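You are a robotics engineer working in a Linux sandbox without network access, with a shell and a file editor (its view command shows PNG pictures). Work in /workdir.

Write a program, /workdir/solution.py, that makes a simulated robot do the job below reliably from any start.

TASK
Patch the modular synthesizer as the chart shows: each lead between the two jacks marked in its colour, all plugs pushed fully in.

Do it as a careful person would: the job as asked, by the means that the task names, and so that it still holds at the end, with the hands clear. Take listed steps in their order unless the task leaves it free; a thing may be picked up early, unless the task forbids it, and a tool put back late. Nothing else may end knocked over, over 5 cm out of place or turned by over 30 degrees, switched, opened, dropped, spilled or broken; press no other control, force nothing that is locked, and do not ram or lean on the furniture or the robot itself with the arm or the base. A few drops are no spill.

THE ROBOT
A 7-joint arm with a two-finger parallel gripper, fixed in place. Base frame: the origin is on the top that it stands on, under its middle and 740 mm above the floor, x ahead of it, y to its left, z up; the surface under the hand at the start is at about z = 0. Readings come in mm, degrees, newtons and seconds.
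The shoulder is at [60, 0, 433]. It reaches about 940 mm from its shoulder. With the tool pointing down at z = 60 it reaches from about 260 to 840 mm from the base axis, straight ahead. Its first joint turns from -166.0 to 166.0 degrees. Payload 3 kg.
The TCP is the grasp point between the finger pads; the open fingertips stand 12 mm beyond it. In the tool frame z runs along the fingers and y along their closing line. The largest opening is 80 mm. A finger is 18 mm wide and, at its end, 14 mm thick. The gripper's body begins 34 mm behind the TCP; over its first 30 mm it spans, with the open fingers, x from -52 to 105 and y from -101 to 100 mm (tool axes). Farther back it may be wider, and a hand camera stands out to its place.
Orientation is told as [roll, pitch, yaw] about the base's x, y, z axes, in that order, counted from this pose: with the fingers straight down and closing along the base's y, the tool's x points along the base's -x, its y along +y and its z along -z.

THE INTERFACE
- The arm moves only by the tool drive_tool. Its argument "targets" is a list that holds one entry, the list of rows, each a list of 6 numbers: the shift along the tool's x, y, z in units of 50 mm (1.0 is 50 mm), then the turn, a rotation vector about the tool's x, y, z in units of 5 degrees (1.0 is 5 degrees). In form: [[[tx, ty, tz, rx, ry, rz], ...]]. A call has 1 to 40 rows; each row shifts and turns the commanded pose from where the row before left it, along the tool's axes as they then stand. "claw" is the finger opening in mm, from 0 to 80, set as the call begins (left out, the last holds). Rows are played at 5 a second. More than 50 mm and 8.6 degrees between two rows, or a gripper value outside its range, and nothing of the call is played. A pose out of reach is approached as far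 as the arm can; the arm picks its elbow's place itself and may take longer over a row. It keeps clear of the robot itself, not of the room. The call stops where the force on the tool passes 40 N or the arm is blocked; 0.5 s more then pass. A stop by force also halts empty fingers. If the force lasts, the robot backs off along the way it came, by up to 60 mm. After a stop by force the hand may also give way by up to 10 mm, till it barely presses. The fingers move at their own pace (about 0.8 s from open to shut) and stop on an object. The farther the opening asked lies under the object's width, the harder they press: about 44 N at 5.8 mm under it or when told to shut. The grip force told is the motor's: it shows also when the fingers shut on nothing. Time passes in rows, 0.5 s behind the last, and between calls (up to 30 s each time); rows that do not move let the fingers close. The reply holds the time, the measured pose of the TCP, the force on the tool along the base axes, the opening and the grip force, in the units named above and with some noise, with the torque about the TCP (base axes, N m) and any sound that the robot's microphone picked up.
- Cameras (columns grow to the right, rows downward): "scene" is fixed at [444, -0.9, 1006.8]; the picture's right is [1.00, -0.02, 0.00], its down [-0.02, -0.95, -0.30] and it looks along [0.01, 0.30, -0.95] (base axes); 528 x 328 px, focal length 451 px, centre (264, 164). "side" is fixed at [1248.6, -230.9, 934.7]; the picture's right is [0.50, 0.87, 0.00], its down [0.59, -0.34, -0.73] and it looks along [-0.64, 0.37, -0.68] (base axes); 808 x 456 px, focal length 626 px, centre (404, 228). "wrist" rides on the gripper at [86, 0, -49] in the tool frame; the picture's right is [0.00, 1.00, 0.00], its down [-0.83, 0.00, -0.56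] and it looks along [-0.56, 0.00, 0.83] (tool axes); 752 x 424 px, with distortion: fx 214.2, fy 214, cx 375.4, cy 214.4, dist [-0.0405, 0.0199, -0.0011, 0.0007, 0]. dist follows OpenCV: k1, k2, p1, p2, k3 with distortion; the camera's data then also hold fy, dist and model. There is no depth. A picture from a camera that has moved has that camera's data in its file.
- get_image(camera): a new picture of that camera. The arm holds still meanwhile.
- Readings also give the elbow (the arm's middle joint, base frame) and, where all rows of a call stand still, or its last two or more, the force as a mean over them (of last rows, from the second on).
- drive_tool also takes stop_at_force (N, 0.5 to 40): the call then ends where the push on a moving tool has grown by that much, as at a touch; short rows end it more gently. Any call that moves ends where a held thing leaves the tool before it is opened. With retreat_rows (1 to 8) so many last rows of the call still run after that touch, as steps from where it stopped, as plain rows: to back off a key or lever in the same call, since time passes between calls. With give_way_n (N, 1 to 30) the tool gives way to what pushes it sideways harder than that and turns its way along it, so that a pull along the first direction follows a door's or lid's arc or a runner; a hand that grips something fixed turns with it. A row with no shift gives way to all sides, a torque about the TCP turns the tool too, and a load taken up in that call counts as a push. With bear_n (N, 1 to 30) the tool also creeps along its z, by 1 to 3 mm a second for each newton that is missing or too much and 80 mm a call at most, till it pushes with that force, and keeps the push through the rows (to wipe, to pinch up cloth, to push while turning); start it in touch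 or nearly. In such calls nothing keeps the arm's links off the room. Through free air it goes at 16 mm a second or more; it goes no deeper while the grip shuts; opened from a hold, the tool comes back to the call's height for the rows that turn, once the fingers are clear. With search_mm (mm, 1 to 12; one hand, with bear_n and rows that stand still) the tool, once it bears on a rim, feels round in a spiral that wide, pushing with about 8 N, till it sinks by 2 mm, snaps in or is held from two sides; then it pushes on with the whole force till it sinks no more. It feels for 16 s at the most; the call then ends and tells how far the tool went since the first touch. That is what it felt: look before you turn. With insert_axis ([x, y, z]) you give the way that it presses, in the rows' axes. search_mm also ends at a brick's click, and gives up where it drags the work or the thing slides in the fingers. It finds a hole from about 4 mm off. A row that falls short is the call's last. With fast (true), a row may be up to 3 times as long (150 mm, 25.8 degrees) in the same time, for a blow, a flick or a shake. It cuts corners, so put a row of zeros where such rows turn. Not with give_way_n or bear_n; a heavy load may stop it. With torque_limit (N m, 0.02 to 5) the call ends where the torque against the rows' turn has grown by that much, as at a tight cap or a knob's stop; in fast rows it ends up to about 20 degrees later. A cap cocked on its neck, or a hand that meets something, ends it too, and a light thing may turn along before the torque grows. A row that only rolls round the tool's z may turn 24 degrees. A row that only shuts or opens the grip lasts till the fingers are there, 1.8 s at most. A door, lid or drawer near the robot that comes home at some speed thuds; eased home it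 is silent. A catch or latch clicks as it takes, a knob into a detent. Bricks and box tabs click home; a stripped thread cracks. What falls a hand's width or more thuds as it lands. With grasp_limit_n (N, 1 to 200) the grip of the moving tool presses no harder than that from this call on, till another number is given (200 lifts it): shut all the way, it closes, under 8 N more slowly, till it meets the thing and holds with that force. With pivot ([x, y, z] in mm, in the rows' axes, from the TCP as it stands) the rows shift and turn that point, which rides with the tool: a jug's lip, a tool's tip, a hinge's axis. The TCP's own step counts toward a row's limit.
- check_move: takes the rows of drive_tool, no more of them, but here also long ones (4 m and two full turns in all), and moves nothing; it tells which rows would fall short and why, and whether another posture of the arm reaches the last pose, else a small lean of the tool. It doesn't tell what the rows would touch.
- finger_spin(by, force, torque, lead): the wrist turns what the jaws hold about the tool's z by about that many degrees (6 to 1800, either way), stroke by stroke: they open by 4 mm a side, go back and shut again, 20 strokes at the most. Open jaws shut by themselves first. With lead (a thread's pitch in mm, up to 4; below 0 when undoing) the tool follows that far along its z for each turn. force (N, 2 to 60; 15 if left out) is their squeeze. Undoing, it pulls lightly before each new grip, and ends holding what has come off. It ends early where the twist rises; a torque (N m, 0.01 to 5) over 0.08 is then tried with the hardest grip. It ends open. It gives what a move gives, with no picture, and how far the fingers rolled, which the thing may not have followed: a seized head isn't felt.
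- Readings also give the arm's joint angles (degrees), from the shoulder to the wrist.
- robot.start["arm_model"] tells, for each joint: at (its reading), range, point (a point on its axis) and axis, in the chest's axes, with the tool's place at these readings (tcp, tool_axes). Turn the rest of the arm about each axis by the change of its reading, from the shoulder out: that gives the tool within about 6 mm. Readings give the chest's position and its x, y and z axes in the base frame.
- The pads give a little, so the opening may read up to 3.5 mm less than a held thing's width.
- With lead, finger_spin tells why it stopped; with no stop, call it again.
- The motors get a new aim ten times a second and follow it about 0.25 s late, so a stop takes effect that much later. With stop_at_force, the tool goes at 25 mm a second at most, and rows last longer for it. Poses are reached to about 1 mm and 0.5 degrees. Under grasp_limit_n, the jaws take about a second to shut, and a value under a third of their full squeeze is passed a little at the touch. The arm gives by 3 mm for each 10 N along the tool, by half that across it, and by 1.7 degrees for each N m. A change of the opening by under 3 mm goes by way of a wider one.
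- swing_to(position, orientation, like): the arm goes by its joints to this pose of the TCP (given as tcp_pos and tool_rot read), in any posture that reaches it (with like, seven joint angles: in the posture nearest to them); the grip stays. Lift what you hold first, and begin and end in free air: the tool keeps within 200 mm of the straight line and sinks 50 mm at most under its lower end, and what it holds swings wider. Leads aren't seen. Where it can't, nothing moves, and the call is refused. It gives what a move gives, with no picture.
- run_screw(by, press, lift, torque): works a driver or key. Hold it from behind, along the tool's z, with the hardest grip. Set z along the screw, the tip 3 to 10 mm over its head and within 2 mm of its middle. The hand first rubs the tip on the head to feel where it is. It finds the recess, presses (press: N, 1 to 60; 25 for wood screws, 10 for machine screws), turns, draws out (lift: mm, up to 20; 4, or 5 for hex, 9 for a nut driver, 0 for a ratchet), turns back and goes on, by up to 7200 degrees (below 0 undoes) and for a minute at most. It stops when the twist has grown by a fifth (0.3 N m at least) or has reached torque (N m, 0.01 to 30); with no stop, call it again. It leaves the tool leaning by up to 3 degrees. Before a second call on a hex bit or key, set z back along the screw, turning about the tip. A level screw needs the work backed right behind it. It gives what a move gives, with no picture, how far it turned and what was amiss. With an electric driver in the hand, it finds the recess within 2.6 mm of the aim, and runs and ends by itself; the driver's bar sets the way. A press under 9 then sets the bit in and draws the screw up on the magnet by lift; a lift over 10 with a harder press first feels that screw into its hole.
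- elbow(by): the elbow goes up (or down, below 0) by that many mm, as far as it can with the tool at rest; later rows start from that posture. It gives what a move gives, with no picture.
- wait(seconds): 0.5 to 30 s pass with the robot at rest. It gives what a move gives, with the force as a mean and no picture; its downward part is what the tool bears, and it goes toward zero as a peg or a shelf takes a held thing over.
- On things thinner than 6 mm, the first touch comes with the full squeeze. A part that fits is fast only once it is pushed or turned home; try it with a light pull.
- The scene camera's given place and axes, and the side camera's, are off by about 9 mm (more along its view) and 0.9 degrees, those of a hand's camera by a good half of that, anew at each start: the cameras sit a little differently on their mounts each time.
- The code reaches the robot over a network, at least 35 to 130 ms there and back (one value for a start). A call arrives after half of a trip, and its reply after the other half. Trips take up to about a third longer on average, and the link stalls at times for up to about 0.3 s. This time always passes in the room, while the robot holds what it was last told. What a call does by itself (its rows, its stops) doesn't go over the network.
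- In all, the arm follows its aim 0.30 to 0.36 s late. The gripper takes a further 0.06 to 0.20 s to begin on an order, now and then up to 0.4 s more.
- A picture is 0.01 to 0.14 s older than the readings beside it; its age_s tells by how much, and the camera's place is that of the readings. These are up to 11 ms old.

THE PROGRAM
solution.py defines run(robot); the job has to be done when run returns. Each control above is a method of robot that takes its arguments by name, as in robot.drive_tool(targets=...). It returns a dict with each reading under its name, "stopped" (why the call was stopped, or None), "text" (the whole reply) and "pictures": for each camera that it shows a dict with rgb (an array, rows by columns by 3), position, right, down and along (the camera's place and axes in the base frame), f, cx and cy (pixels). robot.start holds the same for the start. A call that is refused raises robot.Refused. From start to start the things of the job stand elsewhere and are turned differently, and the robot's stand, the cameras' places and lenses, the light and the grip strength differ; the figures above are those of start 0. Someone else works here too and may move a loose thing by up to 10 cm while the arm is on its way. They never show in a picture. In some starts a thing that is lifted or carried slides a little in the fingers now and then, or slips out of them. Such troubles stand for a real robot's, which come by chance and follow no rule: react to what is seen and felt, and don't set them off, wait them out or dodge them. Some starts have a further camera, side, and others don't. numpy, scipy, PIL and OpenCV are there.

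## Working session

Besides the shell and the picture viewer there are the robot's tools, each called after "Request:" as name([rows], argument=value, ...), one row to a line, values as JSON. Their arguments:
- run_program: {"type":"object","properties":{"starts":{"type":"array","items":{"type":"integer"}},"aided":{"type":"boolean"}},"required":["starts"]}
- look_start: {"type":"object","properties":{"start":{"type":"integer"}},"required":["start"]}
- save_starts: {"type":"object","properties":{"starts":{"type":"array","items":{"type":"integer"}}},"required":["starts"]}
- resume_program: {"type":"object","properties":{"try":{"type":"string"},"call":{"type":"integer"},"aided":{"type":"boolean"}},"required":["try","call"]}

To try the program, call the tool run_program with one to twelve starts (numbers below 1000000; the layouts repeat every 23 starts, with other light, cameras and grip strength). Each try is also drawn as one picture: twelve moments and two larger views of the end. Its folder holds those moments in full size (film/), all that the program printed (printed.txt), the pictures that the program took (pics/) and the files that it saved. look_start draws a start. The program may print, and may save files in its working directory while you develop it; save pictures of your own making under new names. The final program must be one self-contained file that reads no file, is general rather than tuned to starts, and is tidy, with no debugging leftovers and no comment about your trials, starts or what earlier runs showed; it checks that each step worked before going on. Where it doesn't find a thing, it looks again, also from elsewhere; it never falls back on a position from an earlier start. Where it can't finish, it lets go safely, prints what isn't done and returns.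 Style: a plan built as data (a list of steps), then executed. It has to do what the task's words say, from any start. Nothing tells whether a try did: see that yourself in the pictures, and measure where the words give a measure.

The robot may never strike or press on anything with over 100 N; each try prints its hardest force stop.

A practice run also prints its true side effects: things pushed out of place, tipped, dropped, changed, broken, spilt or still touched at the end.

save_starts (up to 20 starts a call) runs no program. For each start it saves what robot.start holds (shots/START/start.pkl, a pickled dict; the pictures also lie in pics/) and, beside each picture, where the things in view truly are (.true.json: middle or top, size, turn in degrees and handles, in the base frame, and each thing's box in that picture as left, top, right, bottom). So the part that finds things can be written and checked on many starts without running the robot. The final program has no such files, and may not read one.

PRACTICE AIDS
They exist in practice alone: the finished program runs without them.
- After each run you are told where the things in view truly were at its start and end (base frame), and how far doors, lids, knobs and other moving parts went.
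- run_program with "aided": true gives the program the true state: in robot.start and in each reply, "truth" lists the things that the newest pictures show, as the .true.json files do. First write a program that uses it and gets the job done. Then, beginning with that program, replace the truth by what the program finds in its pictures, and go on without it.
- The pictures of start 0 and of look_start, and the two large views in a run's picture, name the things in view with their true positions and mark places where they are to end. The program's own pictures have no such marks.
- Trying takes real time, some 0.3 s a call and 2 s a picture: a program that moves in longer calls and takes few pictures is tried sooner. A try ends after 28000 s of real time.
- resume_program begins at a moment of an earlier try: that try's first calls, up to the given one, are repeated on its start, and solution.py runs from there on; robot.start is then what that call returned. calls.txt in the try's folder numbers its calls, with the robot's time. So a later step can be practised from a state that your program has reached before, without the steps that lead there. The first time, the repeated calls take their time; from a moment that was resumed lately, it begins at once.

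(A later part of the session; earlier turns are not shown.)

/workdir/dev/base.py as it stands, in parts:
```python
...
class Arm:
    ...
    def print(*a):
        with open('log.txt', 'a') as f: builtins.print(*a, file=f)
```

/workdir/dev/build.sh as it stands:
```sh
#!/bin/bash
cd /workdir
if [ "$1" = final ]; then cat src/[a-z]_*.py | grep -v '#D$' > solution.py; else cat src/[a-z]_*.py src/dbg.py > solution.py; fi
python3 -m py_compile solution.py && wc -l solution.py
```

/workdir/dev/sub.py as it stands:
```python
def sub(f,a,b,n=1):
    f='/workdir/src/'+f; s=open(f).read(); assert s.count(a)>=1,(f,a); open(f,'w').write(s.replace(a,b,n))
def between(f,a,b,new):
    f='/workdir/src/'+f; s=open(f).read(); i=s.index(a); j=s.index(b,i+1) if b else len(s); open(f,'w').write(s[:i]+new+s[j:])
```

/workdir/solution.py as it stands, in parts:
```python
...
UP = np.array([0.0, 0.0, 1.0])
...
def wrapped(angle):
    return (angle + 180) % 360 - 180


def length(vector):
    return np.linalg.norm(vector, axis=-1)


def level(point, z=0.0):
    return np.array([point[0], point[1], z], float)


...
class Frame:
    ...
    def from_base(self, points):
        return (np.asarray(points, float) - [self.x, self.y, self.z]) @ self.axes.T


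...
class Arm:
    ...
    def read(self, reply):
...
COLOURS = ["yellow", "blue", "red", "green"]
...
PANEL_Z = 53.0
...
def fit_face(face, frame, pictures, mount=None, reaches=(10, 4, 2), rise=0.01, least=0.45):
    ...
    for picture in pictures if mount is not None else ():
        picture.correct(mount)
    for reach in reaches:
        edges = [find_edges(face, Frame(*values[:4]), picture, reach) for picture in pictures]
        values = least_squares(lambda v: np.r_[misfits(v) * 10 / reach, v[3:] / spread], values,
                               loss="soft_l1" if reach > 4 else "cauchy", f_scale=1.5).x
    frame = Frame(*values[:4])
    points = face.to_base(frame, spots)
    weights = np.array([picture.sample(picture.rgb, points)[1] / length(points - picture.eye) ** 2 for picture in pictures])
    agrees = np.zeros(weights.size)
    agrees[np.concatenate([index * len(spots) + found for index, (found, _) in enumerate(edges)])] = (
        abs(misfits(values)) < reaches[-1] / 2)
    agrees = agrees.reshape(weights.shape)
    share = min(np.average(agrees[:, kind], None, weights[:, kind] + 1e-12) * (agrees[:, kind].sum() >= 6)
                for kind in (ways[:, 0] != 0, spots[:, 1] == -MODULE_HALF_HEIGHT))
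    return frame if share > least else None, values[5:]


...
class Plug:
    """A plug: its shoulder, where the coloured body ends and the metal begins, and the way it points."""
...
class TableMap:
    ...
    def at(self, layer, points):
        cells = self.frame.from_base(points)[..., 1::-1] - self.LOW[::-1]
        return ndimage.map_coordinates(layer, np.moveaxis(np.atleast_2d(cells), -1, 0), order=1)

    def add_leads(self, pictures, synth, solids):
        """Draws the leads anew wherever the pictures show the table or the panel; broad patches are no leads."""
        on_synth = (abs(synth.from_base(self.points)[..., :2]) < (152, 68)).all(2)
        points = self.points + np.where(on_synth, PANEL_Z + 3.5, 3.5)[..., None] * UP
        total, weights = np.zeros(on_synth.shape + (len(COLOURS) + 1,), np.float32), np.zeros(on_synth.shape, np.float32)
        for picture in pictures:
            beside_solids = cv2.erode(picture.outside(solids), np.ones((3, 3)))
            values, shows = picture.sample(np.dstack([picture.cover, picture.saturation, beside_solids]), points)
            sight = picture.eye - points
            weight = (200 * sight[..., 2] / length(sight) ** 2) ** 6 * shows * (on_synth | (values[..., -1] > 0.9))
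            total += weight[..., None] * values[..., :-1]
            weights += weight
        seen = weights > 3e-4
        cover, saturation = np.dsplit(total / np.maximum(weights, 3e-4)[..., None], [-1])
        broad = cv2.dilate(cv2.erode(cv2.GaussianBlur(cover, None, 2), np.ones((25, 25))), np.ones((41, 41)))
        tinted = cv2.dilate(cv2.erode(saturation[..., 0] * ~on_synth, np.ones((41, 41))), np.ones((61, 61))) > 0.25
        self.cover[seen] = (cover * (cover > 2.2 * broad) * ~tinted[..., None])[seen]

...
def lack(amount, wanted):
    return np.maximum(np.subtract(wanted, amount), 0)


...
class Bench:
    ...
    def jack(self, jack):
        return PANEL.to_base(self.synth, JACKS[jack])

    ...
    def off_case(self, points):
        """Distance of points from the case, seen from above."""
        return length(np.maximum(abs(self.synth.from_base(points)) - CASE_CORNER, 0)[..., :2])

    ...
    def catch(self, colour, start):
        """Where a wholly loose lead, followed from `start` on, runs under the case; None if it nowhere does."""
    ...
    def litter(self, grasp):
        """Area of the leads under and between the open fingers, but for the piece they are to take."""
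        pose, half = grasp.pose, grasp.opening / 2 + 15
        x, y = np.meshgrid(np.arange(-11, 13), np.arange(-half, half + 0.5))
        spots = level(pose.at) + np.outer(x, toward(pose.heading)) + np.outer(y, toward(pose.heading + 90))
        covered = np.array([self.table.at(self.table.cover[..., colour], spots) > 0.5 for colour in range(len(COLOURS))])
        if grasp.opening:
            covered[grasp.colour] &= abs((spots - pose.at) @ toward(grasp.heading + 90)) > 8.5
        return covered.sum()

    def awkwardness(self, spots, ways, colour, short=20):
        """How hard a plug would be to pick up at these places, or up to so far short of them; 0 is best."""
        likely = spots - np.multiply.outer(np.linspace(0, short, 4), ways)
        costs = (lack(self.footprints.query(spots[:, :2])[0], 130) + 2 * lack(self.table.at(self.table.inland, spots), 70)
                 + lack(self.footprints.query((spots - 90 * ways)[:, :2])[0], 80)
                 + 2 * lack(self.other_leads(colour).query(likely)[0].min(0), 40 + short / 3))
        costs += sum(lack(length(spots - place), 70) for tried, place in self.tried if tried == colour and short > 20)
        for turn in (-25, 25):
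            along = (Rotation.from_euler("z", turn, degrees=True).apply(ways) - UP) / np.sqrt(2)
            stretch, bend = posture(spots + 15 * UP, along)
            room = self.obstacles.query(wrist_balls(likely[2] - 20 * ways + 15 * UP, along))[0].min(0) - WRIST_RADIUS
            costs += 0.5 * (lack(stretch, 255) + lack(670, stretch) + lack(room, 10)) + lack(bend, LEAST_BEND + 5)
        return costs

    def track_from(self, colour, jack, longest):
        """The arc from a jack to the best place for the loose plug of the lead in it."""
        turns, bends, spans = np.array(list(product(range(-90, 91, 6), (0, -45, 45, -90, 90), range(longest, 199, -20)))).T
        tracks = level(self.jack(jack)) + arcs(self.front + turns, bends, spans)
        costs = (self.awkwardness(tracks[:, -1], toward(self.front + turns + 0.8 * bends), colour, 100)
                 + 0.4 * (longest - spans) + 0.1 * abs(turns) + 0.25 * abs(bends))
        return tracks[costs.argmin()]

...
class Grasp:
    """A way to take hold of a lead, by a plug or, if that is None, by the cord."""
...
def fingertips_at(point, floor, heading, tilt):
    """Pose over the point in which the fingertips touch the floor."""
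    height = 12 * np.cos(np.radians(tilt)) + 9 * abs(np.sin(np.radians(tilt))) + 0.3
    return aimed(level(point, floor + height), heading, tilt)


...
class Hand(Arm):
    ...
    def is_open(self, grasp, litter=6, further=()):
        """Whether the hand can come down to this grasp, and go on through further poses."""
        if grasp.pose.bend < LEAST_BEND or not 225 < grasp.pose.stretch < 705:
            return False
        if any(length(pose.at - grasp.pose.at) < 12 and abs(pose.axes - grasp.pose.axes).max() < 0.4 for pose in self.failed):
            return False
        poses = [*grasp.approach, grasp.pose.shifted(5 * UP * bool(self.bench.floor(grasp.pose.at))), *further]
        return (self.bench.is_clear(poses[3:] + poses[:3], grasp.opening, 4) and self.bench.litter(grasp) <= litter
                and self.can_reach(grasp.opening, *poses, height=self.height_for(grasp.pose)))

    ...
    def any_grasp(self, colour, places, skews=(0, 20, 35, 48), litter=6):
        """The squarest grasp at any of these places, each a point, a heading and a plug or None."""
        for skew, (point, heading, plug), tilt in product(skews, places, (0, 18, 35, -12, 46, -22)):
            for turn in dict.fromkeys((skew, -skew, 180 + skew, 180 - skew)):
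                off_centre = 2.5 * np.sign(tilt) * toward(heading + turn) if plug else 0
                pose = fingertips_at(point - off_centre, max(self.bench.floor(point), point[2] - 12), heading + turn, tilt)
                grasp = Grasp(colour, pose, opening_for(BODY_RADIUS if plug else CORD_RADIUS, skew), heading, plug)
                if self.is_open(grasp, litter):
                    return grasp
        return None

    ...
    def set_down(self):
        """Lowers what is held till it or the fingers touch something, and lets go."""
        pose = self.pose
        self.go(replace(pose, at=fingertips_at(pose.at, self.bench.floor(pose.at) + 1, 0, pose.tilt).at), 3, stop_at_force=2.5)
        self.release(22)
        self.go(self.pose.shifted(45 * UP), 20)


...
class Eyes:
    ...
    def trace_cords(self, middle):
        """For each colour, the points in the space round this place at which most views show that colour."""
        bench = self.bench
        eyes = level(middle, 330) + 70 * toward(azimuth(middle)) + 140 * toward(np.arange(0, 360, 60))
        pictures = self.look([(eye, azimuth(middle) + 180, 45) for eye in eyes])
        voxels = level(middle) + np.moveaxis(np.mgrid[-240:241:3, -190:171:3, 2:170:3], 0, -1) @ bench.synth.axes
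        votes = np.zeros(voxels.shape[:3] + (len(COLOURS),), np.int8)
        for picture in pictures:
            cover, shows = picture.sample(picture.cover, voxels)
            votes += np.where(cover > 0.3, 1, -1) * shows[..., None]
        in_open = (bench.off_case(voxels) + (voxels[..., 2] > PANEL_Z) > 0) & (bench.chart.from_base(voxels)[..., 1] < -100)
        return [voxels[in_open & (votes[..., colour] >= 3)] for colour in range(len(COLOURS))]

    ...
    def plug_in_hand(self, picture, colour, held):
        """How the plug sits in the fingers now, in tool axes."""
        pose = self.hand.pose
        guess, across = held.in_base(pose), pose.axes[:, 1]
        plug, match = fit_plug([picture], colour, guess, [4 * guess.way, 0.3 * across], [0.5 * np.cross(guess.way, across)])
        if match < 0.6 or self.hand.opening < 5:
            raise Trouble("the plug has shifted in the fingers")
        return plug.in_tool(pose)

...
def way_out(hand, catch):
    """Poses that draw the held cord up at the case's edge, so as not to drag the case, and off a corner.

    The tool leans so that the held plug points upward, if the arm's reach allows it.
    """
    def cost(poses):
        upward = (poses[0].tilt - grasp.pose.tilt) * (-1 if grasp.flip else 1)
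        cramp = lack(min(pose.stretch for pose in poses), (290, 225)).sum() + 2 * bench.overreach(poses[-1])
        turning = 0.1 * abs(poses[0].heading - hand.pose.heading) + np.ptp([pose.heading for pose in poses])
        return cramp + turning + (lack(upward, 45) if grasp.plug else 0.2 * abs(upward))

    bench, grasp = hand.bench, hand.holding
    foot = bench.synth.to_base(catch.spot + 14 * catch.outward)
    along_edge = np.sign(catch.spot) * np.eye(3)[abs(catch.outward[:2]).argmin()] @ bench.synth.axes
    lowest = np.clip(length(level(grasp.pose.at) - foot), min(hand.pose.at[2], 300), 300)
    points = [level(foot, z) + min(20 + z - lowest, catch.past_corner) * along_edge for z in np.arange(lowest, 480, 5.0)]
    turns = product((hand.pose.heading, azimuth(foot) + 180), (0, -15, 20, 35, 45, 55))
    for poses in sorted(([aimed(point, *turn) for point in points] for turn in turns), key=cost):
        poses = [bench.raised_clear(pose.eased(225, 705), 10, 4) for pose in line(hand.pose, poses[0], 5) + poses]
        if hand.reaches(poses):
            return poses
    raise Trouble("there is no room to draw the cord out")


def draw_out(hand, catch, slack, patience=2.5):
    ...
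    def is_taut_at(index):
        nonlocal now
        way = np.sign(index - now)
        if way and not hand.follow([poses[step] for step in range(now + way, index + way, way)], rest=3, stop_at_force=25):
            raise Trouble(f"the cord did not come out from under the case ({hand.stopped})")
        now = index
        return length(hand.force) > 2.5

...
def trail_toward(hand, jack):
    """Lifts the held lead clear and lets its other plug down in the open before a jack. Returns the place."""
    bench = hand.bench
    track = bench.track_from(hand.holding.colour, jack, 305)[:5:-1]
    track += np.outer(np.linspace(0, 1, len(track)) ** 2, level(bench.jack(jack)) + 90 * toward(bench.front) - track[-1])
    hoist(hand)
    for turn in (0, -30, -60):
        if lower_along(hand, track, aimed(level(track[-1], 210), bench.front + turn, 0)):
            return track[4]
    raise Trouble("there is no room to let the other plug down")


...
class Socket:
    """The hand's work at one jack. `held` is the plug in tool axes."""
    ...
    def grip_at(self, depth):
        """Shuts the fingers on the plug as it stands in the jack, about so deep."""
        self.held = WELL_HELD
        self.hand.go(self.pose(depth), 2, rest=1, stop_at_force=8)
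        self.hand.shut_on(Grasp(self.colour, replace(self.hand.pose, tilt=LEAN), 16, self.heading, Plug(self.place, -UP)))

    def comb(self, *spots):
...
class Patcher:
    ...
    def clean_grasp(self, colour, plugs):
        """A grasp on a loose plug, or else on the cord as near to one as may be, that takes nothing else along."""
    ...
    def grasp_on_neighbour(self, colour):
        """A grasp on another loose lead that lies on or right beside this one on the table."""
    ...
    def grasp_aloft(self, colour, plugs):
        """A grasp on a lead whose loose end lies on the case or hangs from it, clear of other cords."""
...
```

```bash
cd /workdir && sed -n 1721,2060p solution.py
```

```text
        self.bench.snapped.discard(self.jack)
        self.pull_out()
        return self.hand.opening < 9.7 and self.hand.go(self.hand.pose.shifted(220 * UP).eased(), 5, stop_at_force=2.5)


# ---------------------------------------------------------------- the job

class Patcher:
    """The steps that handle the leads. Each looks, acts and looks again until it has worked."""

    def __init__(self, robot):
        self.bench = Bench()
        self.hand = Hand(robot, self.bench)
        self.eyes = Eyes(self.hand)
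        self.left_at = {}           # colour: where a loose plug of that lead was left
        self.jams = []              # spots at which a cord has jammed under the case
        self.made_way = []          # each lead that has been moved for another's sake, and that other
        self.touches_stand = False  # whether a cord lies against the robot's stand
        self.unplugged = []         # jacks whose plug has been taken out again

    def find_plugs(self, colour):
        points = self.bench.table.lead(colour)
        plugs = self.eyes.find_plugs(colour, self.left_at.get(colour, np.median(points, 0) if len(points) else None))
        self.hand.untwist()
        return plugs

    def put_down(self):
        """Puts the held lead where a plug of it is easy to pick up."""
        colour = self.hand.holding.colour
        self.left_at[colour] = (lay_out if self.bench.anchor(colour) is None else stretch_out)(self.hand)

    def let_go(self):
        """Frees the hand after a trouble, putting down what it still holds."""
        hand = self.hand
        if hand.holding and hand.opening > 0.4:
            try:
                hand.go(hand.pose.shifted(25 * UP), 3, stop_at_force=20)
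                self.put_down()
            except Trouble:
                hand.set_down()
        else:
            hand.release(max(hand.opening + 4, 16) if hand.opening < 70 else 80)
            with suppress(Trouble):
                hand.go(hand.pose.drawn_back(30), 10, stop_at_force=10)

    def persist(self, colour, attempt, times):
        """Repeats an attempt on a lead until it returns True."""
        reason = "it keeps lying badly"
        for _ in range(times):
            try:
                if attempt(self.find_plugs(colour)):
                    return
            except Trouble as trouble:
                reason = str(trouble)
                self.let_go()
                self.eyes.check_synth()
        raise Trouble(reason)

    def is_caught(self, colour):
        return self.bench.catch(colour, self.hand.pose.at) is not None

    def risk_of_pull(self, colour, plug):
        """The risk in pulling a lead from under the case by this plug; it grows with each jam at that spot."""
        catch = self.bench.catch(colour, plug.behind(15))
        if catch is None:
            return 0
        return (catch.past_corner > 0) + 2 * catch.may_jam + 4 * sum(length(catch.spot - spot) < 20 for spot in self.jams)

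    def clean_grasp(self, colour, plugs):
        """A grasp on a loose plug, or else on the cord as near to one as may be, that takes nothing else along."""
        def from_end(place):
            return min((length(place[0] - plug.shoulder) for plug in plugs), default=0)

        bench = self.bench
        cord = [(point, heading, None) for point, heading in sorted(bench.table.cord(colour), key=from_end)
                if bench.off_case(point) > 10]
        if bench.anchor(colour) is not None:
            cord = [(point, heading + 180 * ((plug.shoulder - point) @ toward(heading) < 0), None)
                    for point, heading, _ in cord for plug in plugs if length(point - plug.shoulder) < 110]
        ends = sorted(lying_apart(plugs), key=partial(self.risk_of_pull, colour))
        ends = places_on(ends, PULL_PLACES if self.is_caught(colour) else (15, 7, 22))
        return (self.hand.any_grasp(colour, ends, (0, 20)) or self.hand.any_grasp(colour, cord, (0, 20))
                or self.hand.any_grasp(colour, ends + cord, (35, 48)))

    def lay_anew(self, grasp):
        """Takes a lead, draws it from under the case if need be, and puts it down in the open."""
        catch = self.bench.catch(grasp.colour, grasp.pose.at)
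        self.hand.take(grasp)
        if catch and not draw_out(self.hand, catch, 60 if self.jams else 40):
            self.jams.append(catch.spot)
            raise Trouble("the cord jams under the case")
        self.put_down()
        if catch:
            self.eyes.check_synth()

    def grasp_on_neighbour(self, colour):
        """A grasp on another loose lead that lies on or right beside this one on the table."""
        bench, points = self.bench, self.bench.table.lead(colour)
        lead = cKDTree(points[bench.off_case(points) > 0])
        neighbours = [other for other in bench.patch if other != colour and bench.open_jacks(other)
                      and self.made_way.count((other, colour)) < 2
                      and lead.query(bench.table.lead(other))[0].min(initial=np.inf) < 20]
        grasp = first(self.clean_grasp(other, self.eyes.loose_plugs(other)) for other in neighbours)
        if grasp:
            self.made_way.append((grasp.colour, colour))
        return grasp

    def grasp_aloft(self, colour, plugs):
        """A grasp on a lead whose loose end lies on the case or hangs from it, clear of other cords."""
        def is_apart(place):
            return length((others - place[0])[others[:, 2] > place[0][2] - 12, :2]).min(initial=np.inf) > 13

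        bench = self.bench
        if bench.anchor(colour) is None and sum(bench.off_case(bench.table.lead(colour)) == 0) < 150 and plugs:
            return None
        cords = self.eyes.trace_cords(bench.synth.to_base((0, -60, 0)))
        others = np.vstack(cords[:colour] + cords[colour + 1:])
        places = list(filter(is_apart, places_on(plugs) + bench.places_aloft(cords, colour)))
        return self.hand.any_grasp(colour, places, litter=np.inf)

    def rearrange(self, colour, plugs):
        """Does the simplest thing that gets a lead to lie better."""
        hand, anchor = self.hand, self.bench.anchor(colour)
        socket = None if anchor is None else Socket(self.eyes, colour, anchor)
        if grasp := self.clean_grasp(colour, plugs) or self.grasp_on_neighbour(colour) or self.grasp_aloft(colour, plugs):
            self.lay_anew(grasp)
        elif socket and socket.sides() and self.unplugged.count(anchor) < 2:
            self.unplugged.append(anchor)
            if socket.unplug():
                self.left_at[colour] = trail_toward(hand, anchor)
            socket.plug_in()
        elif grasp := first(hand.any_grasp(colour, places_on(plugs), litter=litter) for litter in (50, 110, np.inf)):
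            self.lay_anew(grasp)
        elif stroke := find_stroke(hand, colour):
            rake(hand, *stroke)
        else:
            hand.failed.clear()
            raise Trouble("the lead cannot be taken anywhere")

    def free(self, colour):
        """Gets a lead out from under the case."""
        def attempt(plugs):
            if not self.is_caught(colour):
                return True
            self.rearrange(colour, plugs)
            return False

        self.persist(colour, attempt, 9)

    def push_back(self, most_shift, most_turn):
        """If the case has been dragged so far along with a cord, pushes it back by its sides."""
        def push(spot, inward, shift):
            return sweep(self.hand, [spot - 20 * inward, spot - 8 * inward], 25, (shift + 6) * inward)

        bench = self.bench
        spots = np.array([(-120, -83, 26), (120, -83, 26), (168, 0, 26), (120, 83, 26), (-120, 83, 26), (-168, 0, 26)])
        for _ in range(6):
            synth, home = bench.synth, bench.home
            if np.hypot(synth.x - home.x, synth.y - home.y) < most_shift and abs(wrapped(synth.yaw - home.yaw)) < most_turn:
                return
            self.hand.untwist()
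            inward = toward(synth.yaw + np.array([90, 90, 180, 270, 270, 0]))
            shifts = ((home.to_base(spots) - synth.to_base(spots)) * inward).sum(1)
            if not any(push(synth.to_base(spots[side]), inward[side], shifts[side])
                       for side in np.argsort(-shifts) if shifts[side] > 12):
                break
            self.eyes.check_synth()
        raise Trouble("the fingers cannot push it far enough")

    def pick_up(self, colour, grasp):
        """Takes a plug with the tool leaning. Returns it in tool axes."""
        hand = self.hand
        grasp = hand.leaning_grasp(colour, self.eyes.close_look(colour, grasp))
        if grasp is None:
            raise Trouble("the plug cannot be picked up as it lies")
        held = grasp.plug.in_tool(hand.take(grasp))
        return Plug(held.shoulder * (1, 0, 1), held.way * (1, 0, 1) / length(held.way[::2]))

    def can_stay(self, colour, plug, jack):
        """Whether a plug may be left lying while its lead's other plug goes to this jack."""
        bench = self.bench
        return (length(level(plug.shoulder - bench.jack(jack))) < 300
                and bench.awkwardness(level(plug.shoulder)[None], level(plug.way)[None], colour)[0] < 60
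                and not any(bench.table.overlap(other, colour) > 1 for other in bench.patch if other != colour))

    def plug(self, colour, jack):
        """Plugs a loose end of a lead into a jack."""
        def attempt(plugs):
            nonlocal missed
            staying = [plug for plug in plugs if len(plugs) == 2 and self.can_stay(colour, plug, jack)][:1]
            grasps = (self.hand.leaning_grasp(colour, plug)
                      for plug in sorted(lying_apart(plugs), key=lambda plug: plug in staying))
            grasp = None if missed or self.is_caught(colour) else first(grasps)
            missed = grasp is not None
            if grasp is None:
                self.rearrange(colour, plugs)
                return False
            held = self.pick_up(colour, grasp)
            missed = False
            if staying and grasp.plug not in staying:
                self.left_at[colour] = staying[0].shoulder
                carry_past(self.hand, staying[0], jack)
            elif self.bench.anchor(colour) is None:
                self.left_at[colour] = trail_toward(self.hand, jack)
            Socket(self.eyes, colour, jack, held).plug_in()
            return True

        missed = False              # whether the last try at picking a plug up has failed
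        self.persist(colour, attempt, 9)

    def clear_stand(self):
        """Sweeps cords that have come to lie against the robot's stand round to the back of the panel."""
        bench, stand = self.bench, cKDTree(STAND)
        root = min((bench.jack(jack) for jacks in bench.patch.values() for jack in jacks), key=stand.query)
        distance, nearest = stand.query(root)
        if distance > CORD_LENGTH / 2:
            return
        turns = np.sign(wrapped(heading_of(STAND[nearest] - root) - bench.front)) * np.linspace(0, 215, 16)
        for radius in (None, 45, 70, 35, 60):
            if radius and not sweep(self.hand, root + 23 * UP + radius * toward(bench.front + turns), 4):
                continue
            cords = np.vstack(self.eyes.trace_cords(root))
            self.touches_stand = sum(stand.query(cords[length((cords - root)[:, :2]) > 12])[0] < 11) > 3
            if not self.touches_stand:
                return
        raise Trouble("a cord keeps falling against it")

    def count_unseated(self):
        """How many of the plugs are not fully in, going by their sounds."""
        return max(len(self.bench.plugged) - self.hand.snaps, 0)

    def inspect(self):
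        """Looks at every plug from the front, notes those that are gone, and plans to press those not fully in."""
        bench, eyes = self.bench, self.eyes
        pictures = eyes.look_at(bench.synth, [((x, -205, 175), -90 + x / 6, -22) for x in (120, 40, -40, -90)])
        views = [(picture, places) for picture in pictures if (places := eyes.jacks_in(picture)) is not None]
        if len(views) < 2:
            raise Trouble("the panel does not show")
        colours = {jack: colour for colour, jacks in bench.patch.items() for jack in jacks}
        gaps = {jack: [eyes.gap_at(picture, colours[jack], places[jack]) for picture, places in views] for jack in colours}
        gaps = {jack: np.nanmedian(seen) for jack, seen in gaps.items() if np.isfinite(seen).any()}
        bench.plugged = set(gaps) if self.count_unseated() else bench.plugged | set(gaps)
        bench.update()
        doubtful = sorted(gaps, key=lambda jack: (jack in bench.snapped, -gaps[jack]))[:self.count_unseated()]
        return [Step(f"press the plug in jack {jack + 1} home", Socket(eyes, colours[jack], jack).press_again, (gap,))
                for jack, gap in gaps.items() if gap > SEATED_GAP or jack in doubtful]

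    def upper_first(self):
        """The colours: a lead before those that lie under it, and else those before the synthesizer first."""
        def cost(colours):
            return sum(under[sooner, later] + 0.5 * (remote[sooner] > remote[later])
                       for sooner, later in combinations(colours, 2))

        table, before = self.bench.table, self.bench.synth.to_base((-40, -230, 0))
        under = {(lower, upper): table.overlap(upper, lower) for lower, upper in permutations(self.bench.patch, 2)}
        remote = {colour: length(table.lead(colour) - before).min(initial=1000) for colour in self.bench.patch}
        return min(permutations(self.bench.patch), key=cost)

    def plan_freeing(self):
        return [Step(f"free the {COLOURS[colour]} lead from under the case", self.free, (colour,))
                for colour in self.upper_first() if self.is_caught(colour)]

    def plan_plugging(self):
        """Lead by lead; but a jack that the hand reaches across its right neighbour comes before that one."""
        def is_reached_from_right(jack):
            return any(wrapped(heading - bench.front) > 10 for heading in Socket(self.eyes, wanted[jack], jack).sides()[:1])

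        def first_for(jack):
            return first_for(jack - 1) if jack - 1 in early and jack - 1 not in order else jack

        bench, order = self.bench, []
        wanted = {jack: colour for colour in self.upper_first() for jack in bench.open_jacks(colour)}
        early = set(filter(is_reached_from_right, wanted))
        while left := [jack for jack in wanted if jack not in order]:
            second_ends = [jack for done in order[::-1] for jack in left if wanted[jack] == wanted[done]]
            order.append(first_for(([jack for jack in second_ends if first_for(jack) == jack] + second_ends + left)[0]))
        return [Step(f"plug the {COLOURS[wanted[jack]]} lead into jack {jack + 1}", self.plug, (wanted[jack], jack))
                for jack in order]

    def left_undone(self):
        bench = self.bench
        if not bench.patch:
            return ["no lead is plugged in"]
        return ([f"the {COLOURS[colour]} lead is not in jack {jack + 1}"
                 for colour in bench.patch for jack in bench.open_jacks(colour)]
                + ["a plug has not snapped home"] * self.count_unseated()
                + ["a cord lies against the robot's stand"] * int(self.touches_stand))

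    def plan_round(self):
        """One go at all that is left undone."""
        return [Step("find the leads", self.eyes.survey),
                Step("see which leads are caught under the case", self.plan_freeing),
                Step("put the synthesizer back", self.push_back, (30, 18)),
                Step("choose the order of the jacks", self.plan_plugging),
                Step("put the synthesizer back", self.push_back, (45, 27)),
                Step("clear the robot's stand", self.clear_stand),
                Step("check the plugs", self.inspect)] if self.left_undone() else []


@dataclass(frozen=True)
class Step:
    """A part of the plan. Its action may return further steps, which are then taken next."""
    name: str
    action: Callable
    arguments: tuple = ()
    vital: bool = False


def execute(plan):
    """Takes the steps in turn; gives up if a vital one fails or the synthesizer is lost from sight."""
    while plan:
        step, *plan = plan
        try:
            plan = (step.action(*step.arguments) or []) + plan
        except Trouble as trouble:
            print(f"Could not {step.name}: {trouble}.")
            if step.vital or isinstance(trouble, Lost):
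                return


def run(robot):
    patcher = Patcher(robot)
    eyes = patcher.eyes
    plan = [Step("find the synthesizer", eyes.find_synth, vital=True),
            Step("find the chart", eyes.find_chart, vital=True),
            Step("measure the panel", eyes.calibrate, vital=True),
            Step("read the chart", eyes.read_chart, vital=True),
            Step("patch the leads", patcher.plan_round),
            Step("patch what is left", patcher.plan_round),
            Step("patch what is still left", patcher.plan_round),
            Step("take the hand clear", patcher.hand.go_home)]
    execute(plan)
    undone = patcher.left_undone()
    print(f"Not done: {'; '.join(undone)}." if undone else "All leads are patched.")
```

```bash
cd /workdir && cp -r src old/src9 && cp solution.py old/final9.py && cat > /tmp/wrap.py <<'EOF'
exec(open('dev/sub.py').read())
import glob
def S(a,b):
    fs=[f for f in glob.glob('src/[a-z]_*.py') if a in open(f).read()]
    assert len(fs)==1,(a,fs)
    t=open(fs[0]).read(); assert t.count(a)==1,a
    open(fs[0],'w').write(t.replace(a,b))
S("length(points - picture.eye) ** 2 for picture in pictures])","length(points - picture.eye) ** 2\n                        for picture in pictures])")
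S("        total, weights = np.zeros(on_synth.shape + (len(COLOURS) + 1,), np.float32), np.zeros(on_synth.shape, np.float32)",
  "        total = np.zeros(on_synth.shape + (len(COLOURS) + 1,), np.float32)\n        weights = np.zeros(on_synth.shape, np.float32)")
S("spots) > 0.5 for colour in range(len(COLOURS))])","spots) > 0.5\n                            for colour in range(len(COLOURS))])")
S("[0], 130) + 2 * lack(self.table.at(self.table.inland, spots), 70)","[0], 130)\n                 + 2 * lack(self.table.at(self.table.inland, spots), 70)")
S("(0, -45, 45, -90, 90), range(longest, 199, -20)))).T","(0, -45, 45, -90, 90),\n                                                    range(longest, 199, -20)))).T")
S(".max() < 0.4 for pose in self.failed):",".max() < 0.4\n               for pose in self.failed):")
S("point[2] - 12), heading + turn, tilt)","point[2] - 12),\n                                     heading + turn, tilt)")
S("pose.tilt).at), 3, stop_at_force=2.5)","pose.tilt).at), 3,\n                stop_at_force=2.5)")
S("in_open = (bench.off_case(voxels) + (voxels[..., 2] > PANEL_Z) > 0) & (bench.chart.from_base(voxels)[..., 1] < -100)",
  "in_open = ((bench.off_case(voxels) + (voxels[..., 2] > PANEL_Z) > 0)\n                   & (bench.chart.from_base(voxels)[..., 1] < -100))")
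S("[4 * guess.way, 0.3 * across], [0.5","[4 * guess.way, 0.3 * across],\n                               [0.5")
S("* along_edge for z in np.arange(lowest, 480, 5.0)]","* along_edge\n              for z in np.arange(lowest, 480, 5.0)]")
S("index + way, way)], rest=3, stop_at_force=25):","index + way, way)],\n                                   rest=3, stop_at_force=25):")
S("len(track)) ** 2, level(bench.jack(jack))","len(track)) ** 2,\n                      level(bench.jack(jack))")
S("16, self.heading, Plug(self.place, -UP)))","16, self.heading,\n                                Plug(self.place, -UP)))")
S("return (catch.past_corner > 0) + 2 * catch.may_jam + 4 * sum(length(catch.spot - spot) < 20 for spot in self.jams)",
  "return ((catch.past_corner > 0) + 2 * catch.may_jam\n                + 4 * sum(length(catch.spot - spot) < 20 for spot in self.jams))")
S("if grasp := self.clean_grasp(colour, plugs) or self.grasp_on_neighbour(colour) or self.grasp_aloft(colour, plugs):",
  "if grasp := (self.clean_grasp(colour, plugs) or self.grasp_on_neighbour(colour)\n                     or self.grasp_aloft(colour, plugs)):")
S("for picture, places in views] for jack in colours}","for picture, places in views]\n                for jack in colours}")
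S("> 10 for heading in Socket(","> 10\n                       for heading in Socket(")
EOF
python3 /tmp/wrap.py && dev/build.sh final && awk 'length>120 {print FNR": "$0}' solution.py; python3 - <<'EOF'
import ast,difflib
a=ast.unparse(ast.parse(open('/workdir/old/final9.py').read())).splitlines()
b=ast.unparse(ast.parse(open('/workdir/solution.py').read())).splitlines()
print('\n'.join(difflib.unified_diff(a,b,lineterm='',n=0)))
EOF
```

```text
2072 solution.py
1518:             start = Grasp(colour, fingertips_at(point - 17 * way + aside * np.cross(UP, way), 0, heading, tilt), 0, heading)
1895:             if np.hypot(synth.x - home.x, synth.y - home.y) < most_shift and abs(wrapped(synth.yaw - home.yaw)) < most_turn:
--- 
+++ 
@@ -594 +594,2 @@
-        total, weights = (np.zeros(on_synth.shape + (len(COLOURS) + 1,), np.float32), np.zeros(on_synth.shape, np.float32))
+        total = np.zeros(on_synth.shape + (len(COLOURS) + 1,), np.float32)
+        weights = np.zeros(on_synth.shape, np.float32)
```

```bash
cd /workdir && cat > /tmp/wrap2.py <<'EOF'
import glob
def S(a,b):
    fs=[f for f in glob.glob('src/[a-z]_*.py') if a in open(f).read()]
    assert len(fs)==1,(a,fs)
    t=open(fs[0]).read(); assert t.count(a)==1,a
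    open(fs[0],'w').write(t.replace(a,b))
S("            start = Grasp(colour, fingertips_at(point - 17 * way + aside * np.cross(UP, way), 0, heading, tilt), 0, heading)",
  "            behind = point - 17 * way + aside * np.cross(UP, way)\n            start = Grasp(colour, fingertips_at(behind, 0, heading, tilt), 0, heading)")
S("            if np.hypot(synth.x - home.x, synth.y - home.y) < most_shift and abs(wrapped(synth.yaw - home.yaw)) < most_turn:",
  "            if (np.hypot(synth.x - home.x, synth.y - home.y) < most_shift\n                    and abs(wrapped(synth.yaw - home.yaw)) < most_turn):")
EOF
python3 /tmp/wrap2.py && dev/build.sh final && awk 'length>120 {print FNR": "$0}' solution.py; grep -nE 'note\(|TRUTH|#D|open\(|pickle' solution.py; md5sum solution.py
```

```text
2074 solution.py
1094:    def is_open(self, grasp, litter=6, further=()):
1116:                if self.is_open(grasp):
1128:                if self.is_open(grasp, litter):
1520:            if hand.is_open(start, 35, [start.pose.shifted(distance * way) for distance in (25, 50, 75, 100)]):
1538:        if hand.is_open(start, np.inf, poses) and hand.can_reach(0, *start.approach, *poses, last, height=150):
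83c9f49c8e38f4c01e89a942c10cc1aa  solution.py
```

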